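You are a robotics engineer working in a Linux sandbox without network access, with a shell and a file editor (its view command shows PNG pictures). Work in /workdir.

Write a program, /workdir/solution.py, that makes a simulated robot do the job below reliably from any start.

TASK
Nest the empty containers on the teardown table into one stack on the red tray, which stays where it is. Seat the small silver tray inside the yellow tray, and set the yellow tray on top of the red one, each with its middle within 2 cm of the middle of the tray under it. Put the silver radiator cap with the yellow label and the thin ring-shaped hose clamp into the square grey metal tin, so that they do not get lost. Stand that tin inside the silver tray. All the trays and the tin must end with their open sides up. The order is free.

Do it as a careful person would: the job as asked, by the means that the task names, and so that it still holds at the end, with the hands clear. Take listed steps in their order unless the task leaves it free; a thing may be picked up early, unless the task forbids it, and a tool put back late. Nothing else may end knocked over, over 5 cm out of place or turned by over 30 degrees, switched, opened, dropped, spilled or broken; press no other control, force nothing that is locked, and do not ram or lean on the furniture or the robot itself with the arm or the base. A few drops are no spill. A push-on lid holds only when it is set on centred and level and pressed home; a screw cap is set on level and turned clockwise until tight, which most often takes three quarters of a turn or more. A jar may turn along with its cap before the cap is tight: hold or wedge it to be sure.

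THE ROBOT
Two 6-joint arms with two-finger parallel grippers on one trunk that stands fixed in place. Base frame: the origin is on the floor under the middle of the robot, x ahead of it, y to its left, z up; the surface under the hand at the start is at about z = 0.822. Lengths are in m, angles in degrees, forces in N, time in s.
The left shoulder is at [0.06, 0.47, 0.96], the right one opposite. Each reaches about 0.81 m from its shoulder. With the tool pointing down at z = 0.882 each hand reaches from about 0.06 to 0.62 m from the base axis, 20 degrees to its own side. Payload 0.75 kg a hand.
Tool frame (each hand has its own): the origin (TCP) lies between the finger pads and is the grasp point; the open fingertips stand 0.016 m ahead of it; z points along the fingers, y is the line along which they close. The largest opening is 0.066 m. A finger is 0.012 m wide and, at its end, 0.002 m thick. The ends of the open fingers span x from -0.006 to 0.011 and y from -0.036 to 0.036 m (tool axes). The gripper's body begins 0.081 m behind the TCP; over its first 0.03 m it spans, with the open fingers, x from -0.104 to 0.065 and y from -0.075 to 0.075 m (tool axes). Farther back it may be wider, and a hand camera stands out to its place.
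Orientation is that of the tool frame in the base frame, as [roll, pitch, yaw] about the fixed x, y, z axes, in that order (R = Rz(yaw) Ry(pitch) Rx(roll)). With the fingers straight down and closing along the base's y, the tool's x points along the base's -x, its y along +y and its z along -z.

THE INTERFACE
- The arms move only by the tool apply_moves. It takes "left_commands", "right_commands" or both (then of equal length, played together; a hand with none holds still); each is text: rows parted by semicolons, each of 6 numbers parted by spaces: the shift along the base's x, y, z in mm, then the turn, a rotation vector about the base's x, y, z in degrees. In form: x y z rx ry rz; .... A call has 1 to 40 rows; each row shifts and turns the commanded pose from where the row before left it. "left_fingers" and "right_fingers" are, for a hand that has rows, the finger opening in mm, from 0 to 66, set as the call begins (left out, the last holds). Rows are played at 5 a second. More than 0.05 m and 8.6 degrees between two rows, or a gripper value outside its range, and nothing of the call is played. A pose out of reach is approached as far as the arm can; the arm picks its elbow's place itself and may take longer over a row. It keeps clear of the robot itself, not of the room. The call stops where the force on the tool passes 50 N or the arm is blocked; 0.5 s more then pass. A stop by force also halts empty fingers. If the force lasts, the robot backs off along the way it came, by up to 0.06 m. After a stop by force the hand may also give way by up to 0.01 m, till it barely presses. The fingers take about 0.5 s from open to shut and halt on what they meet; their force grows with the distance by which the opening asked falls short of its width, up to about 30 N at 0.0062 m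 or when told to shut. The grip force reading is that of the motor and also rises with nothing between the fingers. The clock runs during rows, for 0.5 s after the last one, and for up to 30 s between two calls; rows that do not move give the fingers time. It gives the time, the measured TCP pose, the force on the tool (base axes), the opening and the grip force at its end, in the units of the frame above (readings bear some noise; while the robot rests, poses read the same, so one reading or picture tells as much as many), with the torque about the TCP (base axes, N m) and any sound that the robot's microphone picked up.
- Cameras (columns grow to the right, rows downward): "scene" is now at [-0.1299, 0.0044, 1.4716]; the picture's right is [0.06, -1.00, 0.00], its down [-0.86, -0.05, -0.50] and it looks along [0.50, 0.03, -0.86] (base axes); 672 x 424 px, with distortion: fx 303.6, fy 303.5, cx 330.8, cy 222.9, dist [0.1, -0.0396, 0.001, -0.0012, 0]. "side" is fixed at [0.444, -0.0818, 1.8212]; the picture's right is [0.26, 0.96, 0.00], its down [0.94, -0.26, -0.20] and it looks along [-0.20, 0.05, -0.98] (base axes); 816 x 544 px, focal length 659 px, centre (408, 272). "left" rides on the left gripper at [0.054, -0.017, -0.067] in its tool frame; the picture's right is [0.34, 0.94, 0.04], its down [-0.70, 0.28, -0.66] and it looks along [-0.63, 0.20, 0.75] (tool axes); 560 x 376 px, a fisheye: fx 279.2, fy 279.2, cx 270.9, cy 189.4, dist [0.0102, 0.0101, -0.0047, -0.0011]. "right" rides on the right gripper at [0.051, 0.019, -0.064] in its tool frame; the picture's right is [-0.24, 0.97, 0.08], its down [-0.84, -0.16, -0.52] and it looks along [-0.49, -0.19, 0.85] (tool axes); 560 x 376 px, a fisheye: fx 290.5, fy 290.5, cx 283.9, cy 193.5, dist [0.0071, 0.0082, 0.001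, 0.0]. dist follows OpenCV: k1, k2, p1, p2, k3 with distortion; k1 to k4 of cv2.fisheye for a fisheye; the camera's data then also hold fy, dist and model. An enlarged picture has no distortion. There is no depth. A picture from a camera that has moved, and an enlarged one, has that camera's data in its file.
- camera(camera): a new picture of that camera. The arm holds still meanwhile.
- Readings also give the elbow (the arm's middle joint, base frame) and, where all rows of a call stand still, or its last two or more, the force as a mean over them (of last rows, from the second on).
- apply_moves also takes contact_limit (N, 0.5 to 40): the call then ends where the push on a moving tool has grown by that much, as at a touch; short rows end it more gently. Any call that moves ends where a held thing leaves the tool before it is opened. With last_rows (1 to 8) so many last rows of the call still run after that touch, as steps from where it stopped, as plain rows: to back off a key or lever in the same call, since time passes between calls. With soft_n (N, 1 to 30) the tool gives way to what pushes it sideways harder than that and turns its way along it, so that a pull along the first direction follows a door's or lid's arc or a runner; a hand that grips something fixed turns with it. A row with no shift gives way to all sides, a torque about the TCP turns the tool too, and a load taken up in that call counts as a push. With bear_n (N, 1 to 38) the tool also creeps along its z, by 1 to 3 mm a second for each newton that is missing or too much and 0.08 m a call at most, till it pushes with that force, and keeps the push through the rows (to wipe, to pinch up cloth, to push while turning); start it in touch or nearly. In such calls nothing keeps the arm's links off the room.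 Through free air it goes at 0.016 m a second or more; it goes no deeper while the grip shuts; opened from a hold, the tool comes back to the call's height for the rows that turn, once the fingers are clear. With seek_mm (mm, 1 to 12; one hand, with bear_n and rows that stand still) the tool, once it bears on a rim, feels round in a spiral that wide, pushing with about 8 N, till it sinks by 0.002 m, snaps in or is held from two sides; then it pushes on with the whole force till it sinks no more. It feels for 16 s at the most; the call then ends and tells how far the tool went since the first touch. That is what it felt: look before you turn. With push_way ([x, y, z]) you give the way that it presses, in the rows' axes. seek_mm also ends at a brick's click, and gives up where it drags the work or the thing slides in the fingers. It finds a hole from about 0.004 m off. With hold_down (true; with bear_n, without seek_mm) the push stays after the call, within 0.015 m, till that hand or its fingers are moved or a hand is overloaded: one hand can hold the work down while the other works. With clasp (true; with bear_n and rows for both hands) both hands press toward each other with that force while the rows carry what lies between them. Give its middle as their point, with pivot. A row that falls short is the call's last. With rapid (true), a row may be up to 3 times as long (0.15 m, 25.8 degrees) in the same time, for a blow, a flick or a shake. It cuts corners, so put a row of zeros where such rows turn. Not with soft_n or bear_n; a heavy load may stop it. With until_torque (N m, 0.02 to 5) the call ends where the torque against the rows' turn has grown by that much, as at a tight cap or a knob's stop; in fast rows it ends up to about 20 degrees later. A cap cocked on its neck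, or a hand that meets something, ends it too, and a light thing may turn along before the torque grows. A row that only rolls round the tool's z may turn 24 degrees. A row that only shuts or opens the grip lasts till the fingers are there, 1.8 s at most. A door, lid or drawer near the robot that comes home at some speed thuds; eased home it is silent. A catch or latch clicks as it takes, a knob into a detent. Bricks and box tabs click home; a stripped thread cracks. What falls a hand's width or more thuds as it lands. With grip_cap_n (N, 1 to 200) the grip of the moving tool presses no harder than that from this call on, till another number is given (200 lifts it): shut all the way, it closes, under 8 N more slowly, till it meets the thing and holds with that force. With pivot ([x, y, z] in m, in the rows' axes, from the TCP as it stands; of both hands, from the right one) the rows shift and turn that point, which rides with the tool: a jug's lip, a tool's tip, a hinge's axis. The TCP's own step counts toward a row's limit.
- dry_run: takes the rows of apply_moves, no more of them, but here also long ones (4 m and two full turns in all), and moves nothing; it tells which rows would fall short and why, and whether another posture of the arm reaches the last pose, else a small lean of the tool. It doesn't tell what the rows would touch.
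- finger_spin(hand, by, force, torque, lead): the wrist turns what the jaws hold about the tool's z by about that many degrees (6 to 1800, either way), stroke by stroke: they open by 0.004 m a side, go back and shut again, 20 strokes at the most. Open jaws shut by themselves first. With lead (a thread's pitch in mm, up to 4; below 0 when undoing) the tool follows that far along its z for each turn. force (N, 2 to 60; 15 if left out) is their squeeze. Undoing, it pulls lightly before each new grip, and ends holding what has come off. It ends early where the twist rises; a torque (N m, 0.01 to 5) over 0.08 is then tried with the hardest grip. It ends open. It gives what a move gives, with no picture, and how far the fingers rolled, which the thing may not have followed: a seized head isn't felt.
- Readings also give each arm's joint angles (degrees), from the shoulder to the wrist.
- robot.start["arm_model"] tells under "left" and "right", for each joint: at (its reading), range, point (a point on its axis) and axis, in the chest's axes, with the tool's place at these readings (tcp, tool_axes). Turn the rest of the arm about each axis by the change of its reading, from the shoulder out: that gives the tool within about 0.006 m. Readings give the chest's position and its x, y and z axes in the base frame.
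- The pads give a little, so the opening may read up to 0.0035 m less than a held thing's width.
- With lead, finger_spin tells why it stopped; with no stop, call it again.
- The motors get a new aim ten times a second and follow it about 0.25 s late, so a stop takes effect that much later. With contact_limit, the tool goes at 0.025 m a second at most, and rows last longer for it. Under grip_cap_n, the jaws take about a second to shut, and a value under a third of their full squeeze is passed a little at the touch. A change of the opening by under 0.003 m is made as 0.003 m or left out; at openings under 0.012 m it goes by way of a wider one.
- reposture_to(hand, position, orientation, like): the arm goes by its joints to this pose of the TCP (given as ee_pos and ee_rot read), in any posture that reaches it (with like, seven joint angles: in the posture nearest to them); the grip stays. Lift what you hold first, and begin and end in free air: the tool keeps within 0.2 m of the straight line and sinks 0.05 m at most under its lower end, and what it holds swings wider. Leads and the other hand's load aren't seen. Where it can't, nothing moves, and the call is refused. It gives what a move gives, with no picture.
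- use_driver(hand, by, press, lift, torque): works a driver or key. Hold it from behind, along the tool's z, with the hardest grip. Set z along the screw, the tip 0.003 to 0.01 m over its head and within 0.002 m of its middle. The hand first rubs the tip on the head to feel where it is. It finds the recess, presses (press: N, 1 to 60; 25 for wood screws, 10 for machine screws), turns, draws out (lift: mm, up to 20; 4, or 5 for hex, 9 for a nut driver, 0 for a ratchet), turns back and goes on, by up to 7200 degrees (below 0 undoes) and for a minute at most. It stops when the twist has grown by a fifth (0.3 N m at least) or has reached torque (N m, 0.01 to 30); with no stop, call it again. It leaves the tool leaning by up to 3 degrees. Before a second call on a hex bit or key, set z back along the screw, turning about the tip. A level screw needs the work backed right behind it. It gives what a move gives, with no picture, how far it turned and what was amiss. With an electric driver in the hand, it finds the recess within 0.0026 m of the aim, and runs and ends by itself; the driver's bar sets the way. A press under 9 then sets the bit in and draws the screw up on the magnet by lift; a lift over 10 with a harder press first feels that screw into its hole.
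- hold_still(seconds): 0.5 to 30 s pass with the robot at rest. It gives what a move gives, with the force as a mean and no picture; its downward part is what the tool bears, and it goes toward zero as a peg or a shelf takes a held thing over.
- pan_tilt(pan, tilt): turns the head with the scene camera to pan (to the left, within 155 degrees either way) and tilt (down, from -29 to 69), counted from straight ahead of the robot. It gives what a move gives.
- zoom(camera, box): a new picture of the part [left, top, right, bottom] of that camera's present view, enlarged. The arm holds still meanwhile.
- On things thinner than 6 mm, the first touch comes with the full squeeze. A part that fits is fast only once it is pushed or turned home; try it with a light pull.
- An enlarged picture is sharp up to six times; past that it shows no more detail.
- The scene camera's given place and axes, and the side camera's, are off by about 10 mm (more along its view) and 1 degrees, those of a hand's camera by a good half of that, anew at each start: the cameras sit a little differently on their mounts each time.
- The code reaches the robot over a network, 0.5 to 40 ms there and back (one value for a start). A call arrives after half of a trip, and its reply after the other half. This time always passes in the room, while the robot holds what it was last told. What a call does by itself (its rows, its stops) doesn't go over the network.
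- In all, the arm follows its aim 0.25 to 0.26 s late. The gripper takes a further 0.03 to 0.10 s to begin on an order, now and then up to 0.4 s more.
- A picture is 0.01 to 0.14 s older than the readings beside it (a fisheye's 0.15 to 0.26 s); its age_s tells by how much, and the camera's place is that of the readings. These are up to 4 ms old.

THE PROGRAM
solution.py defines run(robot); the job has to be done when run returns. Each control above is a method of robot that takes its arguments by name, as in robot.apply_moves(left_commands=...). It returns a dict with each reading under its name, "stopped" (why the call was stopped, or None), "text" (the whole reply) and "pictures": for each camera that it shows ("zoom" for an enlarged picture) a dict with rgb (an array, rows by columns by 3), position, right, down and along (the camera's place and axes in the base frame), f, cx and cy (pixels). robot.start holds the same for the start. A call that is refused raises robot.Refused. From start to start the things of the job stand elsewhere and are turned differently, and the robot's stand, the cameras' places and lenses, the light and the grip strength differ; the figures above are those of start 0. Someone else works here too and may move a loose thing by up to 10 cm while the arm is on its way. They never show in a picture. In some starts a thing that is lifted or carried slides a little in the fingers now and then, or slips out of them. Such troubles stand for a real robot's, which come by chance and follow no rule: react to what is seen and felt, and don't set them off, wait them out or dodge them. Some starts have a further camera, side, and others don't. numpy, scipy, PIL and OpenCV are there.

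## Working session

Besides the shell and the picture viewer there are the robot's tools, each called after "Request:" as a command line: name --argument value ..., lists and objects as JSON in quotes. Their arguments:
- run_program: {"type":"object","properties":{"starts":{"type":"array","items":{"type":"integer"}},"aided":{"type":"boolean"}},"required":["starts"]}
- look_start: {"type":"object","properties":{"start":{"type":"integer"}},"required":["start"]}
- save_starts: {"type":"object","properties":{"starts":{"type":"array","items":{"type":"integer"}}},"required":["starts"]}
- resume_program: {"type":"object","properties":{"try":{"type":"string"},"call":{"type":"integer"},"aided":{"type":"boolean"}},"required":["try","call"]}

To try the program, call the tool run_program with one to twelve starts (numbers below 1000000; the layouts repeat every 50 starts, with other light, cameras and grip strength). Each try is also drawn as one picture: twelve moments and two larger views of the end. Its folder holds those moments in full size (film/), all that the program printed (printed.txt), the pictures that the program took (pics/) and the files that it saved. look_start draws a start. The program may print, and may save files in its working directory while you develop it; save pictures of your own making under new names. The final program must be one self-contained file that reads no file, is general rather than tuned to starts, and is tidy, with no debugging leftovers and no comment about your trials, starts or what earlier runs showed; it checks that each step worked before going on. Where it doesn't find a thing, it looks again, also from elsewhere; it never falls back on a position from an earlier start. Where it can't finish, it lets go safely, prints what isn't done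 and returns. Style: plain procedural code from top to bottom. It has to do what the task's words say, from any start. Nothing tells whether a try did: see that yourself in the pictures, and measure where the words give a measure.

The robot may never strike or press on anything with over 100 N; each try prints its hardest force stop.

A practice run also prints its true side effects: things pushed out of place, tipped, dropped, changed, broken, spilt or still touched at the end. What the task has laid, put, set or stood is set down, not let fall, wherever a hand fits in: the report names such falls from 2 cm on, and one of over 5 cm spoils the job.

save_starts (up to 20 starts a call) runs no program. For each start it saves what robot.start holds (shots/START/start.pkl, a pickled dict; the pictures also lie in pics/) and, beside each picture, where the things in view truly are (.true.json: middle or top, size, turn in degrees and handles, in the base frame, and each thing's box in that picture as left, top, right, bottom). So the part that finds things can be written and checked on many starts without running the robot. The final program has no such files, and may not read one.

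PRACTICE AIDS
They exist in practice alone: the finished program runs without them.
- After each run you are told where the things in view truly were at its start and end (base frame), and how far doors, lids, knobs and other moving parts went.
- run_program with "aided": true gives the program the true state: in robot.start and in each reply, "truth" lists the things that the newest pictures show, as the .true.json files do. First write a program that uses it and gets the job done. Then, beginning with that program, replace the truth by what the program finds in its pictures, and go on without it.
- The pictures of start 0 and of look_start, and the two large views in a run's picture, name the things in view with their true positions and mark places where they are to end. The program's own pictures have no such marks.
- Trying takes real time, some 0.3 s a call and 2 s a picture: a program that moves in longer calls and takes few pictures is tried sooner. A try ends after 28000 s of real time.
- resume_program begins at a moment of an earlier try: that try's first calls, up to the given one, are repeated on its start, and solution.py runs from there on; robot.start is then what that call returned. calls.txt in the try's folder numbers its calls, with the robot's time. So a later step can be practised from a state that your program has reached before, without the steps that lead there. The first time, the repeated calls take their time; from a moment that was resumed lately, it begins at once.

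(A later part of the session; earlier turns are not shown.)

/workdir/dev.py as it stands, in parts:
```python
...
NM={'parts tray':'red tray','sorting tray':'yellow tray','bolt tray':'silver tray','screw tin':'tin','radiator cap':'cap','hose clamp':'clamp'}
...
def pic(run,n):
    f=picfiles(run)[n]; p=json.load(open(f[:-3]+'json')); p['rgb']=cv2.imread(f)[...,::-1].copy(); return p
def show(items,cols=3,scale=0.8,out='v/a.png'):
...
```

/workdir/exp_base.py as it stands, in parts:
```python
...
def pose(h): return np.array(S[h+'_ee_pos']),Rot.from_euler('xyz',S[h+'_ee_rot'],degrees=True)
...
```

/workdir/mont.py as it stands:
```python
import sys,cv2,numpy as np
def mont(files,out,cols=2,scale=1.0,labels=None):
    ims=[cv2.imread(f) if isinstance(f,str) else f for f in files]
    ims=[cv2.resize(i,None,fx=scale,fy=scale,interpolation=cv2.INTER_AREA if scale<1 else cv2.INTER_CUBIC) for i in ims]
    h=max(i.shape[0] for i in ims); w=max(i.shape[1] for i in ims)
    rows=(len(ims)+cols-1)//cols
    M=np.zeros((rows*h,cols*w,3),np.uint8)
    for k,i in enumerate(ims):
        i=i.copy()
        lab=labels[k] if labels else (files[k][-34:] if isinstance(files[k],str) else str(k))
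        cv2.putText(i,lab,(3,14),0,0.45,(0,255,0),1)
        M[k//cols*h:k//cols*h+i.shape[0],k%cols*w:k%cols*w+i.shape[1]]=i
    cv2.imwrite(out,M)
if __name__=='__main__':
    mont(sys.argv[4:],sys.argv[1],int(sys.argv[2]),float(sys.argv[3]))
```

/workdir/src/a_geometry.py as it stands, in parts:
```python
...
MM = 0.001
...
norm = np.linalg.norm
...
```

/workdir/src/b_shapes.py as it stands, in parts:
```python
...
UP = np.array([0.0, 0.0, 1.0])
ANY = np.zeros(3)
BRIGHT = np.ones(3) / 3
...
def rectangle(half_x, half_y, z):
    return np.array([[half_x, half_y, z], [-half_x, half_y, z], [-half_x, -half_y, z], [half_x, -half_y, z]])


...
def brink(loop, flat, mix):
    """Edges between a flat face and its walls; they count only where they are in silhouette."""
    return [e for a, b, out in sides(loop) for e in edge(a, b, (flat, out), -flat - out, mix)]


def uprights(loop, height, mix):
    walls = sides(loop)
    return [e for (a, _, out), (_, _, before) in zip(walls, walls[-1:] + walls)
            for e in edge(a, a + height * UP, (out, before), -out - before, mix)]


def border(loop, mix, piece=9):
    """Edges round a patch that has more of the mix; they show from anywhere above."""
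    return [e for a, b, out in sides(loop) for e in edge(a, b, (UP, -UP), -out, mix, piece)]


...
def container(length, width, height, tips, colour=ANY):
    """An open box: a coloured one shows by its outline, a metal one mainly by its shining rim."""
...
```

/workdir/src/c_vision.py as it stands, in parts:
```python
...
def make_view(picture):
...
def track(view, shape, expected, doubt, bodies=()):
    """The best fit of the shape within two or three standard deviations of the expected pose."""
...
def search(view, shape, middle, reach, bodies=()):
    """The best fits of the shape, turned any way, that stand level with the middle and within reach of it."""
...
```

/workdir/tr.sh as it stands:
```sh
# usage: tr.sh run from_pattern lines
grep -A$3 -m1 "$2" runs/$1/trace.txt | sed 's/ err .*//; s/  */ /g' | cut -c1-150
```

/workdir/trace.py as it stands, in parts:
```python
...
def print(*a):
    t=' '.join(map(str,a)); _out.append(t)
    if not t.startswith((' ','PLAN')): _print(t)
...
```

```bash
cd /workdir && tail -8 runs/009_start9/trace.txt | cut -c1-150; grep -h "in tin" runs/009*/trace.txt | awk '{printf "%s %s %s; ", $4,$5,$6}'; echo; cat > st.py <<'EOF'
import sys,glob,re,numpy as np
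for f in sorted(glob.glob(f'runs/{sys.argv[1]}*/trace.txt')):
    out=[]
    for l in open(f):
        if l.startswith('PLAN'): out.append('\n   '+l[5:8]+' '+re.search(r'(left|right)',l)[1][0]+re.search(r'lean (\d+)',l)[1]+':')
        m=re.search(r'over base \[(.*?)\] tilt (\S+) TRUE \[(.*?)\] tilt (\d+)',l)
        if m:
            e,t=np.array(m[1].split(),float),np.array(m[3].split(),float); out.append('z%.0f(%.0f %.0f %.0f)'%(t[2],*(e-t)))
        m=re.search(r'#(\d+) touch from #(\d+).*above aim (\S+)',l)
        if m: out.append('T%d/%s'%(int(m[1])-int(m[2]),m[3]))
    s=' '.join(out); s='\n'.join(x for x in s.split('\n') if not x.strip().startswith(('cap','cla')))
    print(f[5:-10],s)
EOF
python3 st.py 009; sh tr.sh 009_start2 "PLAN yellow" 75 | grep -v "fit \(red\|tin\|silver\)"
```

```text
  #165 fit silver tray m0.81 w0 [510.2   1.0 866.8] yaw -0.2 tilt 0.1 from guess [ 17.6 -15.2  -2.3  -0.1  -0.0 -90.0]
    unsettled silver tray
  #166 fit yellow tray m0.88 w0 [495.2  13.1 865.1] yaw 89.1 tilt 0.9 from guess [ 0.0  0.0 -0.1  0.1  0.0  0.0]
    unsettled yellow tray
  #167 fit red tray    m0.87 w0 [496.4  12.6 824.3] yaw 99.2 tilt 0.8 from guess [-0.0 -0.2  1.1 -0.2 -0.8 -0.2]
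no plan for silver tray
Not done: the silver tray is not in its place at the yellow tray
calls 167 pictures 85 cpu 108
cap m0.78 w3; clamp m0.42 w3; cap m0.86 w3; clamp m0.72 w0; cap m0.75 w0; clamp m0.57 w0; cap m0.78 w2; clamp m0.57 w0; cap m0.77 w3; clamp m0.63 w0; cap m0.78 w0; clamp m0.66 w1; 
009_start0 
   yel l14: z68(-2 1 2) z52(-2 0 2) T2/2.5 z40(-2 0 2) 
   sil l28: z60(1 1 -2) z52(1 0 -2) T3/-1.3 z4(0 1 1) 
   tin r21: z59(8 1 -4) z43(-0 2 1) z40(2 1 0) T3/0.7 z4(1 0 0)
009_start14 
   yel l0: z67(-0 0 2) z52(-2 -0 2) T2/2.5 z40(-1 0 2) 
   sil l0: z62(2 2 2) z54(2 1 1) z49(2 1 2) T3/1.5 z4(1 0 -1) 
   tin r14: z59(0 -2 0) z41(0 0 0) T3/0.1 z4(-0 0 1)
009_start15 
   yel l0: T3/-0.4 
   yel l42: z80(1 0 -1) z56(1 -1 -1) T3/-2.6 z40(2 -1 -2) 
   sil l0: T5/-9.4 
   sil r7: z82(1 -1 0) z51(1 -0 -0) T3/1.4 z5(0 1 -1) 
   tin r0: z65(-0 1 -1) z42(1 1 -0) T3/-0.5 z4(2 -0 -1)
009_start2 
   yel l42: 
   yel r28: 
   yel r35: z104(2 0 -1) z56(0 0 -1) T3/-0.9 z40(1 1 -1) 
   sil l0: T2/7.5 
   sil r21: z62(-4 0 7) z44(0 -1 8) T2/7.1 z4(-3 0 4) 
   tin r7: z62(1 -1 3) z39(2 -0 4) z34(1 -0 4) T2/4.1 z4(0 1 0)
009_start4 
   yel l0: T3/-2.1 
   yel l42: z56(-1 1 1) z54(-0 1 1) T3/-0.6 z40(-0 1 0) 
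   sil r0: z78(13 -6 -12) z64(16 -6 -16) z69(9 -4 -13) z65(8 -2 -9) T5/-9.6 z4(3 -1 -3) 
   tin r0: z68(5 -2 -3) z44(6 -1 -2) T3/-1.6 z4(2 0 -2)
009_start9 
   yel l14: z63(-1 1 1) z54(-1 1 1) T2/2.8 z41(-2 0 2) 
   sil l21: z61(5 -0 -3) z56(1 -2 -1) z55(1 -1 -0) T2/1.7 z6(0 -0 -0) 
   tin r28: z60(6 -2 -4) z43(1 -1 -0) T3/-0.8 z4(2 -0 -0)
PLAN yellow tray left -> red tray lean 42 cost 4.8 carry 102 grip [14.0 68.0 22.9] goal [ 507.2 -126.4 855.9] yaw 85 0s
 #71 move left [ 155.8 -307.8 -112.2] miss [-4.0 -0.5 -7.5 1.5 1.3 -0.4] strain 0.00
 #72 sight yellow m0.77 n43 ok [-16.3 -1.2 -18.0 0.9 2.0 -2.5]
 #73 move left [ 20.3 1.6 -60.6] miss [ 0.7 1.1 0.4 -0.4 0.1 0.0] strain 0.00
 #74 sight silver m0.61 n57 ok [-6.2 -0.6 0.9 -0.1 -0.3 -0.6]
 #74 sight yellow m0.75 n32 ok [-0.0 -0.7 -0.1 0.2 0.0 -0.1]
 #75 move left [ 5.5 0.2 -33.1] miss [-2.1 0.1 -0.3 -0.0 0.0 0.0] strain 0.00
 #76 sight yellow m0.00 n8 NO [0.0 0.0 0.0 0.0 0.0 0.0]
 #77 move left [ 2.1 -0.1 -33.7] miss [ 1.0 0.4 0.7 0.3 -0.1 0.2] strain 0.00
 #78 sight yellow m0.81 n14 ok [-2.3 0.6 0.6 -0.1 -0.0 -0.5]
 #80 move left [ 0.0 0.0 101.5] miss [ 1.1 1.2 -6.1 0.7 1.2 0.3] strain 0.00
 #81 grip m0.00 n5 [0.0 0.0 0.0 0.0 0.0 0.0] open 3.5
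 TEXT 83 stopped in row 5 (left hand): the held thing left the tool; the commanded pose is now the measured one ['stopped in row 5 (left hand): the he
stopped in row 5 (left hand): the held thing left the tool; the commanded pose is now the measured one
the yellow tray is not between the fingers
 #85 move left [ 0.0 0.0 53.4] miss [ 1.9 -1.0 -0.9 0.2 0.4 0.1] strain 0.25
 #87 move left [-163.8 541.3 110.1] miss [-0.6 1.2 13.6 -1.4 2.3 -1.0] strain 0.00
 #90 fit yellow tray m0.20 w0 [486.6 -8.8 912.2] yaw -1.3 tilt 0.6 from guess [-22.6 35.2 -1.5 -0.9 1.3 -83.5]
 #94 fit yellow tray m0.90 w0 [517.0 27.4 842.2] yaw 75.4 tilt 15.1 from guess [-2.2 -0.5 1.8 -0.9 0.3 -0.5]
 unsettled yellow tray
 unsettled red tray
PLAN yellow tray right -> red tray lean 28 cost 1.6 carry 102 grip [-98.0 11.4 26.1] goal [ 507.3 -126.4 855.8] yaw 65 0s
 #97 move right [ 223.3 536.4 -119.7] miss [ 4.0 1.4 -18.5 5.4 -5.0 0.1] strain 1.67
 #98 sight red tr m0.63 n17 ok [-2.6 3.2 -2.0 1.0 0.1 -1.9]
 #98 sight yellow m0.85 n38 ok [-5.9 -2.9 3.8 1.5 -1.3 0.4]
 #99 move right [ 4.5 -1.6 -16.3] miss [-1.2 -1.6 -1.4 6.0 -5.6 -0.1] strain 1.67
 #100 sight yellow m0.85 n38 ok [-0.4 0.4 0.1 0.1 -0.1 -0.1]
 #101 move right [ 1.6 1.2 -30.7] miss [-0.7 -0.8 3.6 4.9 -4.6 0.1] strain 1.67
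 #102 sight yellow m0.84 n36 ok [ 0.0 0.3 0.1 -0.1 -0.2 -0.0]
 #103 move right [ -1.7 -8.1 -36.5] miss [-2.1 -2.8 -3.6 -0.4 -0.1 0.0] strain 1.12
 #104 sight yellow m0.79 n15 ok [-0.8 -0.1 0.5 0.0 0.0 0.2]
 #105 move right [2.8 2.9 3.1] miss [ 1.9 4.2 13.2 2.3 -2.0 -0.2] strain 1.16
the fingers do not get round the yellow tray
 #106 move right [ 0.0 0.0 84.6] miss [ 1.7 0.3 -10.5 4.9 -5.3 0.2] strain 1.67
 #108 move right [-227.5 -529.8 119.7] miss [ 0.9 -1.3 15.2 -0.9 1.5 -0.9] strain 0.00
 #111 fit yellow tray m0.90 w0 [516.9 27.5 842.2] yaw 75.4 tilt 15.1 from guess [-0.1 0.0 0.1 -0.0 0.0 0.0]
 unsettled yellow tray
 unsettled red tray
PLAN yellow tray right -> red tray lean 35 cost 3.3 carry 102 grip [-98.0 12.8 24.6] goal [ 507.5 -126.4 855.7] yaw 65 0s
 #114 move right [ 224.0 535.2 -124.4] miss [ -1.4 1.9 -21.8 4.0 -3.2 0.4] strain 1.67
 #115 sight red tr m0.79 n22 ok [ 1.8 0.7 -0.1 0.3 -0.2 -0.2]
 #115 sight yellow m0.84 n36 ok [-1.7 -1.0 -0.6 0.1 -0.5 0.2]
 #116 move right [ 1.3 -1.7 -11.8] miss [-0.3 -0.4 5.2 4.0 -3.8 -0.7] strain 1.67
 #117 sight red tr m0.78 n23 ok [ 0.2 -0.1 0.2 0.0 0.0 -0.0]
 #117 sight yellow m0.83 n36 ok [-0.5 0.1 -0.2 -0.0 -0.1 -0.0]
 #118 move right [ 0.6 0.4 -37.2] miss [-0.8 -0.9 -1.1 1.5 -1.4 0.4] strain 1.39
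 #119 sight yellow m0.82 n38 ok [-0.1 0.6 0.3 -0.2 -0.2 -0.1]
 #120 move right [ -1.5 -8.3 -32.0] miss [-0.0 -1.7 6.1 0.6 -0.6 -0.3] strain 0.88
 #121 sight yellow m0.82 n27 ok [ 0.5 0.1 1.1 0.1 -0.0 0.4]
 #122 move right [-0.5 1.6 -7.2] miss [-1.2 -1.0 -5.7 -0.4 0.4 -0.0] strain 0.69
 #123 sight yellow m0.79 n17 ok [ 0.0 -1.4 0.4 0.0 0.0 0.2]
 #124 move right [1.2 2.4 5.4] miss [-0.7 0.9 -2.0 -0.4 0.5 0.2] strain 0.74
 #126 move right [ 0.0 0.0 73.3] miss [ 1.2 2.2 -0.3 2.5 -2.8 0.4] strain 1.67
 #127 sight red tr m0.81 n28 ok [-0.4 -0.0 -0.2 0.4 0.4 -0.3]
 #127 grip m0.00 n10 [0.0 0.0 0.0 0.0 0.0 0.0] open 3.5
 #128 move right [ -28.2 -157.9 -23.7] miss [ 2.2 -2.3 6.7 0.5 -0.2 -0.5] strain 0.09
 #129 sight tin m0.67 n49 ok [ 7.1 0.0 -1.7 -0.5 -0.5 0.7]
 #129 grip m0.00 n10 [0.0 0.0 0.0 0.0 0.0 0.0] open 3.5
 #130 scene yellow m0.87 n34 ok [ 2.5 2.9 -1.5 -1.3 1.1 -0.0]
 #129 sight red tr m0.00 n5 NO [0.0 0.0 0.0 0.0 0.0 0.0]
 load yel over base [ 11.7 0.2 103.0] tilt 1.4 TRUE [ 10.0 0.0 104.0] tilt 2
 #131 move right [-11.7 -0.7 -53.1] miss [-2.5 -0.3 2.1 0.1 -0.3 -0.2] strain 0.00
 #132 grip m0.00 n10 [0.0 0.0 0.0 0.0 0.0 0.0] open 3.5
 #133 scene yellow m0.90 n34 ok [ 0.4 0.7 0.7 -0.2 0.1 0.1]
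 #132 sight red tr m0.00 n1 NO [0.0 0.0 0.0 0.0 0.0 0.0]
 load yel over base [-1.5 0.2 55.1] tilt 0.2 TRUE [-2.0 0.0 56.0] tilt 0
 #134 move right [ 2.3 -0.4 -14.4] miss [-0.8 -1.5 -0.4 -0.2 0.0 0.2] strain 0.00
 #137 touch from #134 moved [ 2.3 1.3 -0.8 0.1 -0.4 0.5] above aim -0.9
 #138 grip m0.00 n10 [0.0 0.0 0.0 0.0 0.0 0.0] open 3.5
 #139 scene yellow m0.90 n34 ok [-0.3 0.4 0.2 -0.1 -0.1 0.1]
```

```bash
cd /workdir && sh tr.sh 009_start4 "PLAN silver" 40 | tail -31; grep -h unsettled runs/009*/trace.txt | sort | uniq -c; grep TEXT runs/009_start2/trace.txt | cut -c100-500
```

```text
 #137 sight red tr m0.80 n19 ok [ 0.0 0.2 -0.3 0.1 -0.1 0.1]
 #137 sight silver m0.75 n46 ok [-0.1 0.1 0.0 -0.1 0.1 -0.0]
 #138 move right [ 0.3 1.1 -25.0] miss [-1.5 -0.2 -1.1 0.0 0.1 -0.1] strain 0.00
 #139 sight silver m0.74 n36 ok [ 0.0 0.2 0.1 -0.2 0.1 -0.1]
 #141 move right [ 0.0 0.0 117.2] miss [ 1.2 2.7 -7.8 -1.1 0.7 -0.2] strain 0.00
 #142 sight red tr m0.87 n16 ok [ 0.8 0.2 -0.1 0.1 -0.2 0.1]
 #142 sight yellow m0.76 n17 ok [-1.9 1.4 2.0 -0.1 -0.3 -0.1]
 #142 grip m0.63 n35 [ 0.3 -1.1 -1.5 0.6 -0.1 -0.4] open 3.6
 #144 move right [ 190.5 -166.6 7.9] miss [ 2.4 -1.4 3.7 0.3 3.7 -0.3] strain 0.00
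 #145 grip m0.60 n40 [-0.6 -0.4 -4.3 -1.5 -1.7 0.3] open 3.6
 #146 scene silver m0.69 n109 ok [12.2 -0.8 -9.4 -0.1 -1.1 0.2]
 #145 sight yellow m0.00 n10 NO [0.0 0.0 0.0 0.0 0.0 0.0]
 load sil over base [13.0 -2.5 65.5] tilt 1.6 TRUE [ 0.0 3.0 78.0] tilt 2
 #147 move right [-13.4 1.7 -13.1] miss [-0.2 1.6 -0.7 0.1 0.3 0.4] strain 0.06
 #148 grip m0.59 n40 [-0.0 0.0 -0.1 0.1 -0.0 0.1] open 3.6
 #149 scene silver m0.66 n109 ok [ 2.7 -0.9 -2.5 -0.2 -0.3 -0.1]
 #148 sight yellow m0.00 n11 NO [0.0 0.0 0.0 0.0 0.0 0.0]
 load sil over base [ 2.5 0.3 48.5] tilt 0.1 TRUE [-13.0 6.0 64.0] tilt 2
 #150 move right [-2.6 -0.7 3.3] miss [-2.3 -0.4 0.2 0.0 0.4 -0.0] strain 0.00
 #151 grip m0.63 n40 [-0.0 -0.0 -0.0 0.0 0.1 -0.0] open 3.6
 #152 scene silver m0.66 n109 ok [ 1.0 -0.5 -1.5 -0.1 -0.1 -0.0]
 #151 sight yellow m0.80 n14 ok [-7.3 1.8 3.8 0.5 1.4 -0.2]
 load sil over base [-9.4 1.3 56.4] tilt 1.9 TRUE [-18.0 5.0 69.0] tilt 2
 #153 move right [ 8.6 -0.8 -2.3] miss [ 0.9 0.3 1.7 -0.0 -0.4 0.4] strain 0.00
 #154 grip m0.60 n40 [ 0.0 -0.0 -0.0 0.0 -0.0 0.0] open 3.6
 #155 scene silver m0.66 n108 ok [-0.6 1.7 2.7 0.1 0.1 0.0]
 #154 sight yellow m0.00 n11 NO [0.0 0.0 0.0 0.0 0.0 0.0]
 load sil over base [ 0.5 1.7 55.9] tilt 0.4 TRUE [-8.0 4.0 65.0] tilt 1
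 #156 move right [ -0.1 -1.8 -52.7] miss [-0.6 -1.4 -0.5 0.4 -0.2 -0.4] strain 0.00
 #161 touch from #156 moved [ 1.0 -0.4 -8.7 0.4 -0.4 -0.0] above aim -9.6
 #162 grip m0.62 n40 [ 0.2 0.0 -1.0 0.8 1.1 0.3] open 3.6
      9     unsettled red tray
      3     unsettled silver tray
     10     unsettled tin
     19     unsettled yellow tray
he measured one ['stopped in row 5 (left hand): the held thing left the tool; the commanded pose is now the measured one']
```

```bash
cd /workdir && python3 -c "
from dev import *
show([('009_start4',[146,149,145,151])],2,1.4)"; grep -B1 "unsettled \(tin\|yellow\)" runs/009*/trace.txt | grep fit | cut -c6-90 | sed 's/trace.txt-//; s/  */ /g'
```

```text
009_start0/ #39 fit tin m0.73 w0 [ 414.4 -295.3 805.8] yaw 20.0 t
009_start0/ #41 fit yellow tray m0.87 w0 [520.8 184.7 805.8] yaw 92.5 tilt
009_start0/ #56 fit tin m0.72 w0 [ 414.4 -295.3 806.0] yaw 20.0 t
009_start0/ #58 fit yellow tray m0.88 w0 [520.8 184.8 805.8] yaw 92.6 tilt
009_start0/ #84 fit tin m0.72 w0 [ 413.5 -294.9 806.0] yaw 19.5 t
009_start0/ #86 fit yellow tray m0.87 w0 [520.7 184.7 805.9] yaw 92.5 tilt
009_start0/ #114 fit tin m0.72 w0 [ 413.5 -294.9 805.9] yaw 19.5 
009_start0/ #116 fit yellow tray m0.88 w0 [502.8 -45.3 847.3] yaw 102.3 ti
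009_start0/ #147 fit tin m0.72 w0 [ 413.5 -295.0 805.9] yaw 19.5 
009_start0/ #183 fit yellow tray m0.87 w0 [502.9 -45.3 847.2] yaw 102.3 ti
009_start2/ #94 fit yellow tray m0.90 w0 [517.0 27.4 842.2] yaw 75.4 tilt
009_start2/ #111 fit yellow tray m0.90 w0 [516.9 27.5 842.2] yaw 75.4 til
009_start2/ #146 fit yellow tray m0.89 w0 [ 504.4 -125.5 857.9] yaw 66.2 
009_start4/ #37 fit tin m0.62 w0 [ 412.4 -467.8 805.8] yaw 7.0 ti
009_start4/ #39 fit yellow tray m0.88 w0 [444.5 218.9 805.6] yaw 92.3 tilt
009_start4/ #62 fit tin m0.61 w0 [ 410.2 -466.7 805.9] yaw 7.3 ti
009_start4/ #64 fit yellow tray m0.88 w0 [444.5 218.9 805.6] yaw 92.3 tilt
009_start4/ #92 fit tin m0.61 w0 [ 410.2 -466.7 806.0] yaw 7.4 ti
009_start4/ #94 fit yellow tray m0.88 w0 [423.7 259.5 805.3] yaw 43.3 tilt
009_start4/ #127 fit tin m0.61 w0 [ 410.2 -466.7 805.9] yaw 7.4 t
009_start4/ #129 fit yellow tray m0.88 w0 [ 436.2 -171.3 849.8] yaw -18.2
009_start4/ #168 fit tin m0.61 w0 [ 410.3 -466.7 805.9] yaw 7.4 t
009_start4/ #170 fit yellow tray m0.87 w0 [ 436.3 -171.2 849.9] yaw -18.2
009_start4/ #201 fit yellow tray m0.87 w0 [ 436.3 -171.2 849.9] yaw -18.2
009_start9/ #41 fit yellow tray m0.89 w0 [483.4 295.7 823.3] yaw 103.3 til
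009_start9/ #71 fit yellow tray m0.89 w0 [483.4 295.7 823.3] yaw 103.3 til
009_start9/ #101 fit yellow tray m0.88 w0 [495.5 13.0 865.1] yaw 89.1 til
009_start9/ #134 fit yellow tray m0.88 w0 [495.1 13.1 865.2] yaw 89.1 til
009_start9/ #166 fit yellow tray m0.88 w0 [495.2 13.1 865.1] yaw 89.1 til
```

View /workdir/v/a.png

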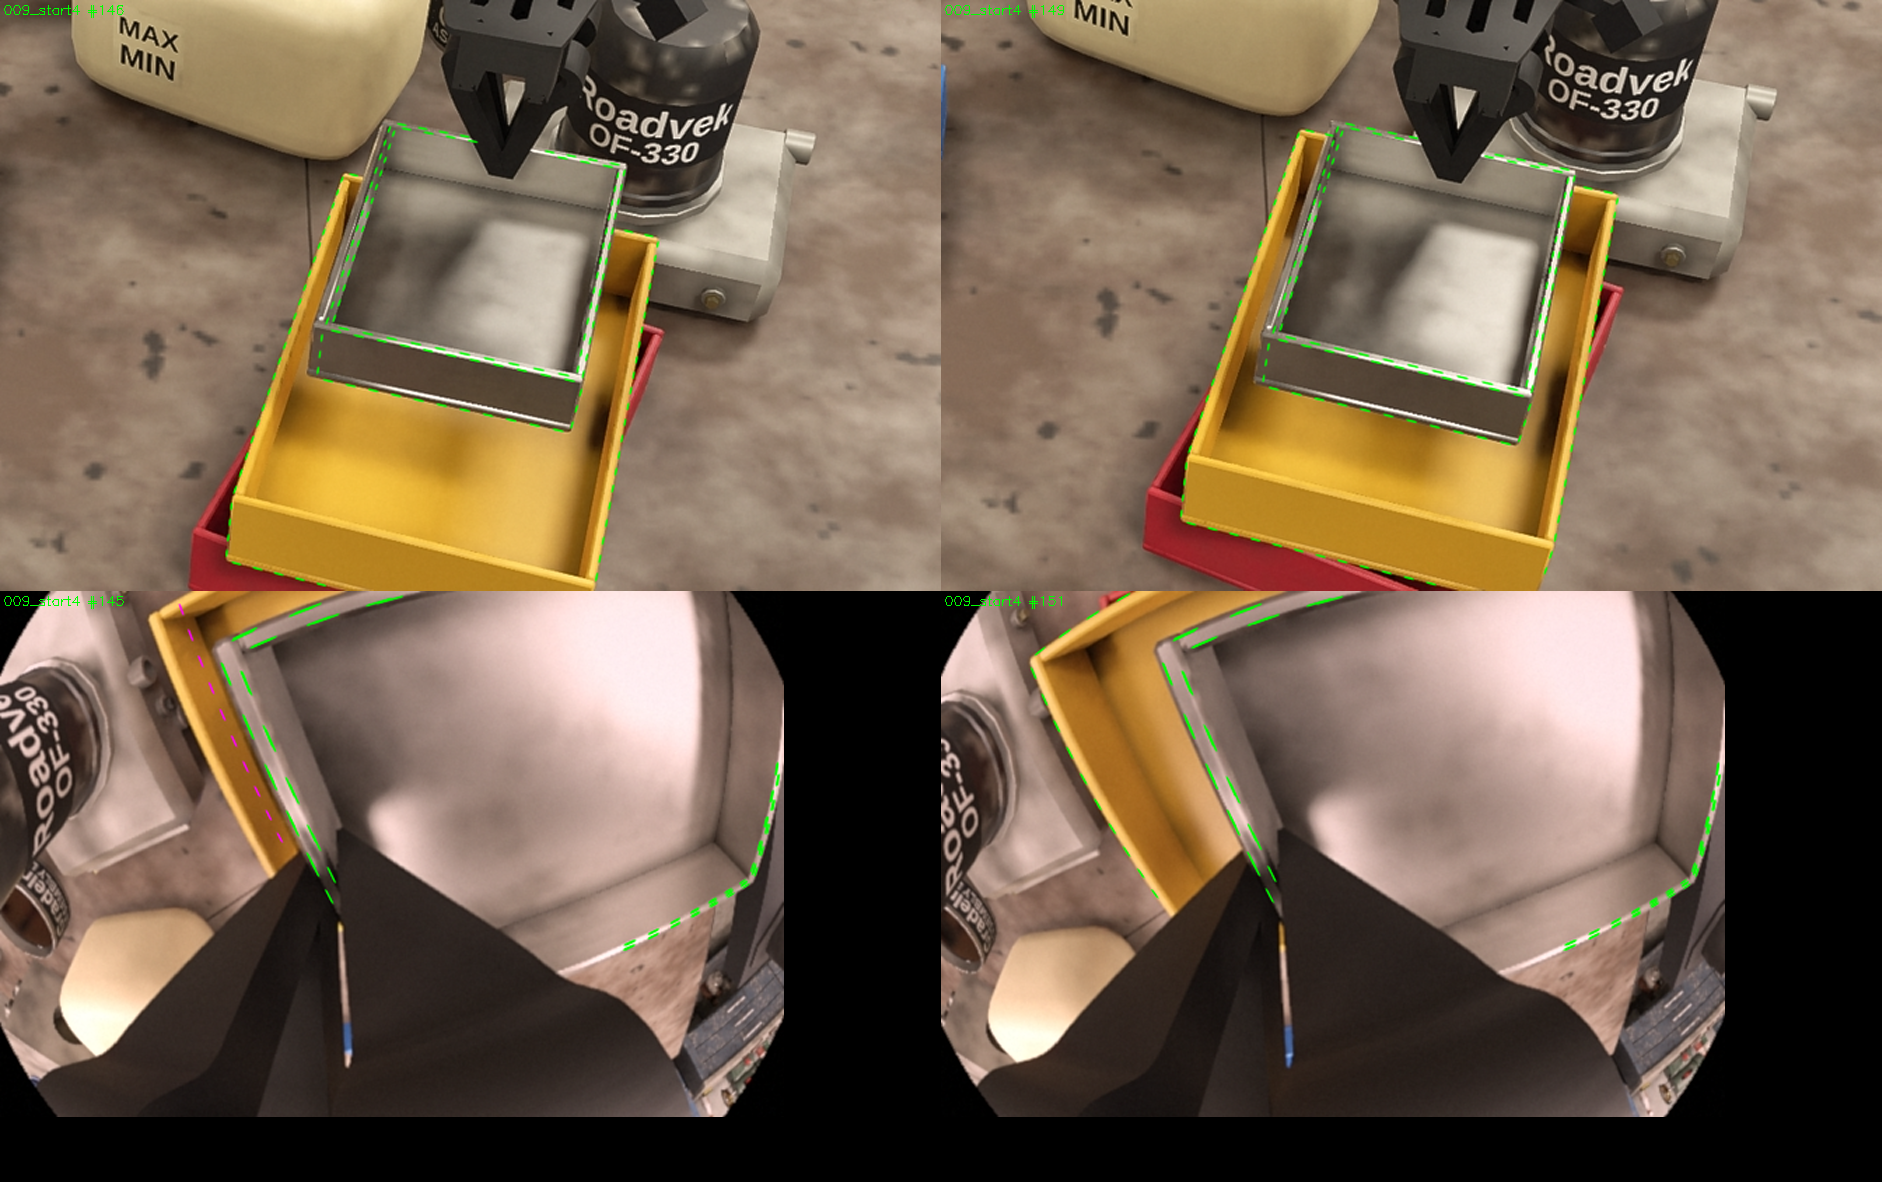

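```bash
cd /workdir && cat > t12.py <<'EOF'
from dev import *
# scene fits of held metal containers against truth, for model variants
def data(pat):
    D=[]
    for f in sorted(glob.glob(f'runs/{pat}*/log.pkl')):
        run=f.split('/')[1]; L=pickle.load(open(f,'rb')); T={}; TT={}
        for i,(k,a,o) in enumerate(L['rec'],1):
            if isinstance(o,dict):
                for t in o.get('truth') or []:
                    if t['name'] in NM: T[NM[t['name']]]=t
            TT[i]=dict(T)
        closes={x['n'] for x in L['fits'] if x['kind']=='close'}; seen=set()
        for x in L['fits']:
            n=x['n']
            if n and n not in seen and x['name'] in('silver tray','tin') and L['rec'][n-1][0]=='zoom' and len(L['views'][n]['poses'])>=3 and 'red tray' in L['views'][n]['poses'] and n>20:
                P=L['views'][n]['poses']; held=x['name'] not in P
                if not held and n not in closes: continue
                a,b=TT[n][x['name']],TT[n]['red tray']; rel=np.array(a['centre'])-b['centre']-UP*(a['size'][2]-b['size'][2])/2
                if norm(rel[:2])>0.05: continue
                seen.add(n); v=make_view(pic(run,n)); v.pose=x['cam']
                D.append((run,n,x,v,P['red tray'][:3,3]+rel,held))
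    return D
def model(l,w,h,top,rim,inner=False):
    x,y=l/2,w/2; r,b=0.25,0.85; foot=rectangle(x-r,y-r,r); e=[]
    if top: e+=brink(rectangle(x-r,y-r,h-r),UP,ANY)*top
    if rim: e+=border(rectangle(x-b,y-b,h-r),BRIGHT)+border(rectangle(x-4+b,y-4+b,h-r),-BRIGHT)
    e+=brink(foot,-UP,ANY)+uprights(foot,h-2*r,ANY)
    s=container(l,w,h,0); s.edges=np.array(e); return s
if __name__=='__main__':
  D=data(sys.argv[1]); R=[]
  for run,n,x,v,true,held in D:
    ray=true-v.pose[:3,3]; ray/=norm(ray); dims=(130,100,28) if x['name'][0]=='s' else (80,80,70); row=[(x['expected'][:3,3]-true)@ray/MM]
    for top,rim in((0,1),(1,1),(2,1),(1,0)):
        f=track(v,model(*dims,top,rim),x['expected'],x['doubt'],x['bodies']); e=f.pose[:3,3]-true; row+=[e@ray/MM,norm(e-ray*(e@ray))/MM,f.match*10]
    v.maps={}; R.append(row); print(run[9:],n,x['name'][:3],'H' if held else ' ',np.array(row))
  print(np.sqrt(np.mean(np.square(R),0)))
EOF
python3 t12.py 009
```

```text
0 133 sil H [-0.7 -0.7  1.1  0.0 -0.7  1.1  0.0 -0.7  1.1  0.0 -0.7  1.1  0.0]
0 136 sil H [-0.2 -0.2  1.2  0.0 -0.2  1.2  0.0 -0.2  1.2  0.0 -0.2  1.2  0.0]
0 142 sil H [-0.5 -0.5  1.6  0.0 -0.5  1.6  0.0 -0.5  1.6  0.0 -0.5  1.6  0.0]
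0 148 sil   [-2.8 -1.6  1.2  7.3 -1.2  1.2  7.0  1.2  1.0  6.6 -3.3  1.8  7.3]
0 164 tin H [-0.5  2.0  0.3  7.3 24.5  1.6  7.2 25.1  1.6  7.2 35.6  1.5  8.7]
0 167 tin H [-2.8 23.2  2.1  7.5 23.9  2.1  7.4 24.5  2.0  7.4 19.7  1.6  8.0]
0 170 tin H [-2.3 23.2  1.7  7.1 24.0  1.6  7.1 24.6  1.6  7.1 21.2  1.1  7.9]
0 176 tin H [-2.2  7.0  0.4  7.5  7.1  0.6  7.3  7.3  0.7  7.3  9.0  1.6  7.1]
0 181 tin   [-2.2 -1.8  1.1  6.7  0.5  1.0  6.3  1.3  1.1  6.4 -1.2  1.7  7.3]
0 182 sil   [-3.0 -0.9  0.8  7.3 -1.3  0.7  7.0 -0.7  0.6  6.6 -1.5  3.2  7.7]
14 132 sil H [-1.5 -0.9  3.6  5.6 -0.7  1.5  6.5 -0.2  1.5  6.4  3.3  3.1  8.7]
14 135 sil H [-0.0  1.2  3.0  5.4  0.1  2.9  5.5 -0.1  2.8  5.6  1.2  2.2  8.3]
14 138 sil H [-0.2 -0.7  3.3  5.4 -1.3  3.1  5.5 -1.5  3.0  5.6 -0.4  2.6  8.3]
14 144 sil H [ 1.3 -1.8  2.5  6.9 -1.7  2.4  6.6  0.6  2.4  6.1  1.3  3.6  0.0]
14 150 sil   [1.8 0.6 0.3 7.6 0.1 0.5 7.5 2.4 0.5 7.1 2.0 0.9 8.5]
14 167 tin H [-0.1  1.0  1.7  7.1  2.3  1.8  7.2  2.2  1.8  7.2 -6.5  1.7  7.0]
14 170 tin H [-1.0  4.5  0.6  6.8  3.3  0.5  6.7  2.5  0.4  6.8 -2.2  0.8  7.4]
14 176 tin H [-0.6  5.1  0.8  7.6  7.6  1.1  7.3  7.9  1.2  7.3 13.3  1.4  8.3]
14 181 tin   [-1.5  1.4  1.2  6.3  2.4  1.2  5.7  2.2  1.9  5.6  1.6  3.0  7.0]
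14 182 sil   [-0.5 -0.2  0.2  7.8 -0.2  0.3  7.6  1.7  0.4  6.8  0.1  0.9  8.8]
15 184 sil H [ 0.7 -6.9  3.0  8.8 -6.9  3.0  8.8 -6.9  3.0  8.8 -6.8  2.9  8.8]
15 187 sil H [ 1.7 -3.5  1.5  8.1 -3.5  1.5  8.1 -3.5  1.5  8.1 -3.5  1.5  8.1]
15 193 sil H [0.7 0.7 1.4 0.0 0.7 1.4 0.0 0.7 1.4 0.0 0.7 1.4 0.0]
15 199 sil   [0.8 0.9 0.8 7.4 1.8 0.7 6.7 3.5 0.6 6.6 1.6 0.3 9.0]
15 215 tin H [ 0.1 -1.1  0.5  7.8 -0.8  0.5  7.7 -0.4  0.5  7.6 -2.6  0.8  8.2]
15 218 tin H [ 0.8 -2.0  3.1  7.3 -1.9  3.1  7.1 -1.8  3.1  6.9 -9.2  1.9  8.4]
15 224 tin H [1.7 1.4 0.2 8.1 1.4 0.2 8.1 1.4 0.2 8.1 1.7 0.4 0.0]
15 229 tin   [ 1.3 -0.8  1.6  6.5  2.7  1.1  6.1  3.8  0.8  6.1  2.2  0.3  7.9]
15 230 sil   [-0.8  0.1  0.6  7.3  0.8  0.7  7.0  1.8  0.8  6.9 -0.2  1.0  8.6]
2 195 sil H [-12.0  -3.8   2.4   6.6  -3.4   2.4   6.7  -3.0   2.3   6.9  -1.7   1.6   7.0]
2 198 sil H [-8.8 -2.0  5.7  6.0 -1.9  5.4  6.1 -2.6  5.2  6.3 -0.9  3.0  7.5]
2 203 sil H [-5.9 -3.5  0.6  7.3 -4.8  0.6  7.2 -5.4  0.6  7.4 -4.8  1.3  8.6]
2 209 sil   [-6.0 -3.2  1.6  7.4 -3.4  1.2  7.4 -3.8  1.3  7.5 -4.9  1.2  8.3]
2 225 tin H [-0.5 -6.7  1.9  6.5 -4.6  1.8  6.6 -3.6  1.8  6.7 21.6  2.2  7.8]
2 228 tin H [-3.0 -4.2  3.4  6.9 -2.0  3.2  6.9 -1.2  3.2  7.0 14.4  2.8  7.3]
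2 231 tin H [-3.3 -3.9  2.7  6.7 -0.9  2.5  6.8 -0.5  2.4  7.0 18.3  1.1  7.6]
2 236 tin H [-1.7 -4.0  0.8  6.8 -4.5  0.7  7.1 -4.5  0.7  7.3 -6.3  0.8  8.4]
2 241 tin   [-1.9 -1.3  1.5  6.7 -2.2  1.4  6.5 -2.4  1.0  6.7 -2.6  3.3  6.1]
2 242 sil   [-1.7 -2.6  1.4  7.1 -3.1  1.3  7.1 -3.5  1.3  7.2 -3.4  0.9  8.1]
4 146 sil H [-4.0 25.7  0.8  6.9 26.1  0.9  6.2 23.3  0.7  6.1 -0.5  1.7  7.8]
4 149 sil H [12.1 22.2  0.4  6.6 21.4  0.3  6.3 22.9  0.4  6.3  1.5  2.0  8.1]
4 152 sil H [16.9 23.3  0.8  6.6 22.4  0.7  6.2 23.6  0.7  6.2  2.0  2.0  8.2]
4 155 sil H [ 9.1 -3.6  1.8  6.6 -2.9  1.8  6.4 -0.8  2.0  6.4  1.9  2.0  8.2]
4 163 sil H [ 8.0 -3.1  0.5  7.3 -1.3  0.5  6.5  1.7  0.6  6.4  9.5  1.5  8.5]
4 169 sil   [-2.4 -2.9  0.7  7.2 -2.7  0.7  6.3  0.6  0.7  5.9  7.1  0.8  7.9]
4 185 tin H [ 0.2 -1.7  1.4  6.9 -1.2  1.4  6.7 -0.8  1.3  6.6 -8.7  1.1  6.8]
4 188 tin H [ -0.4  -2.6   3.7   7.0  -0.3   3.4   6.5   0.9   3.6   6.2 -11.7   3.4   7.1]
4 194 tin H [-2.5 -4.5  1.5  7.0 -3.5  1.4  6.4  0.5  1.1  6.3  6.0  1.1  7.2]
4 199 tin   [-3.5 -2.7  1.2  6.8 -2.3  1.2  6.1  0.1  0.9  5.9 -2.7  0.9  6.7]
4 200 sil   [-6.1 -3.4  0.5  7.6 -3.3  0.5  6.4 -1.6  0.6  5.6  1.0  2.6  6.4]
9 116 sil H [-1.3 19.7  1.0  7.1 19.0  0.7  6.5 19.5  0.3  6.6 16.8  1.4  7.9]
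9 119 sil H [ 2.4 24.8  2.0  6.9 23.1  1.8  6.5 22.2  1.2  6.5 14.0  1.2  8.3]
9 122 sil H [-1.7 18.8  0.9  7.0 17.0  0.7  6.6 17.2  0.2  6.5  1.1  1.2  7.9]
9 127 sil H [-2.3 -1.5  0.9  7.5 -1.5  0.9  7.3 10.7  0.6  6.7  1.5  1.0  8.5]
9 133 sil   [-4.4 -3.1  1.7  6.6 -3.7  1.3  6.5 -2.8  1.3  6.5  4.3  0.6  7.9]
9 150 tin H [0.9 8.9 1.4 6.8 3.9 1.1 6.6 3.9 1.1 6.7 3.2 1.1 8.5]
9 153 tin H [-2.7  7.3  0.5  6.2  7.8  0.6  6.0  3.0  0.1  6.1  4.0  0.8  7.4]
9 159 tin H [-2.6 -4.1  0.7  7.4 -4.3  1.0  6.7 -4.0  1.1  6.7 -4.0  1.0  8.1]
9 164 tin   [-2.7 -2.9  0.4  6.9 -3.4  0.7  6.4 -3.5  0.8  6.3 -3.9  0.9  7.2]
9 165 sil   [-4.0 -2.2  0.9  6.4 -3.2  1.1  6.2 -1.8  1.2  6.1  3.0  2.3  7.4]
[4.3 8.9 1.8 6.8 9.2 1.7 6.6 9.3 1.6 6.5 8.8 1.8 7.5]
```

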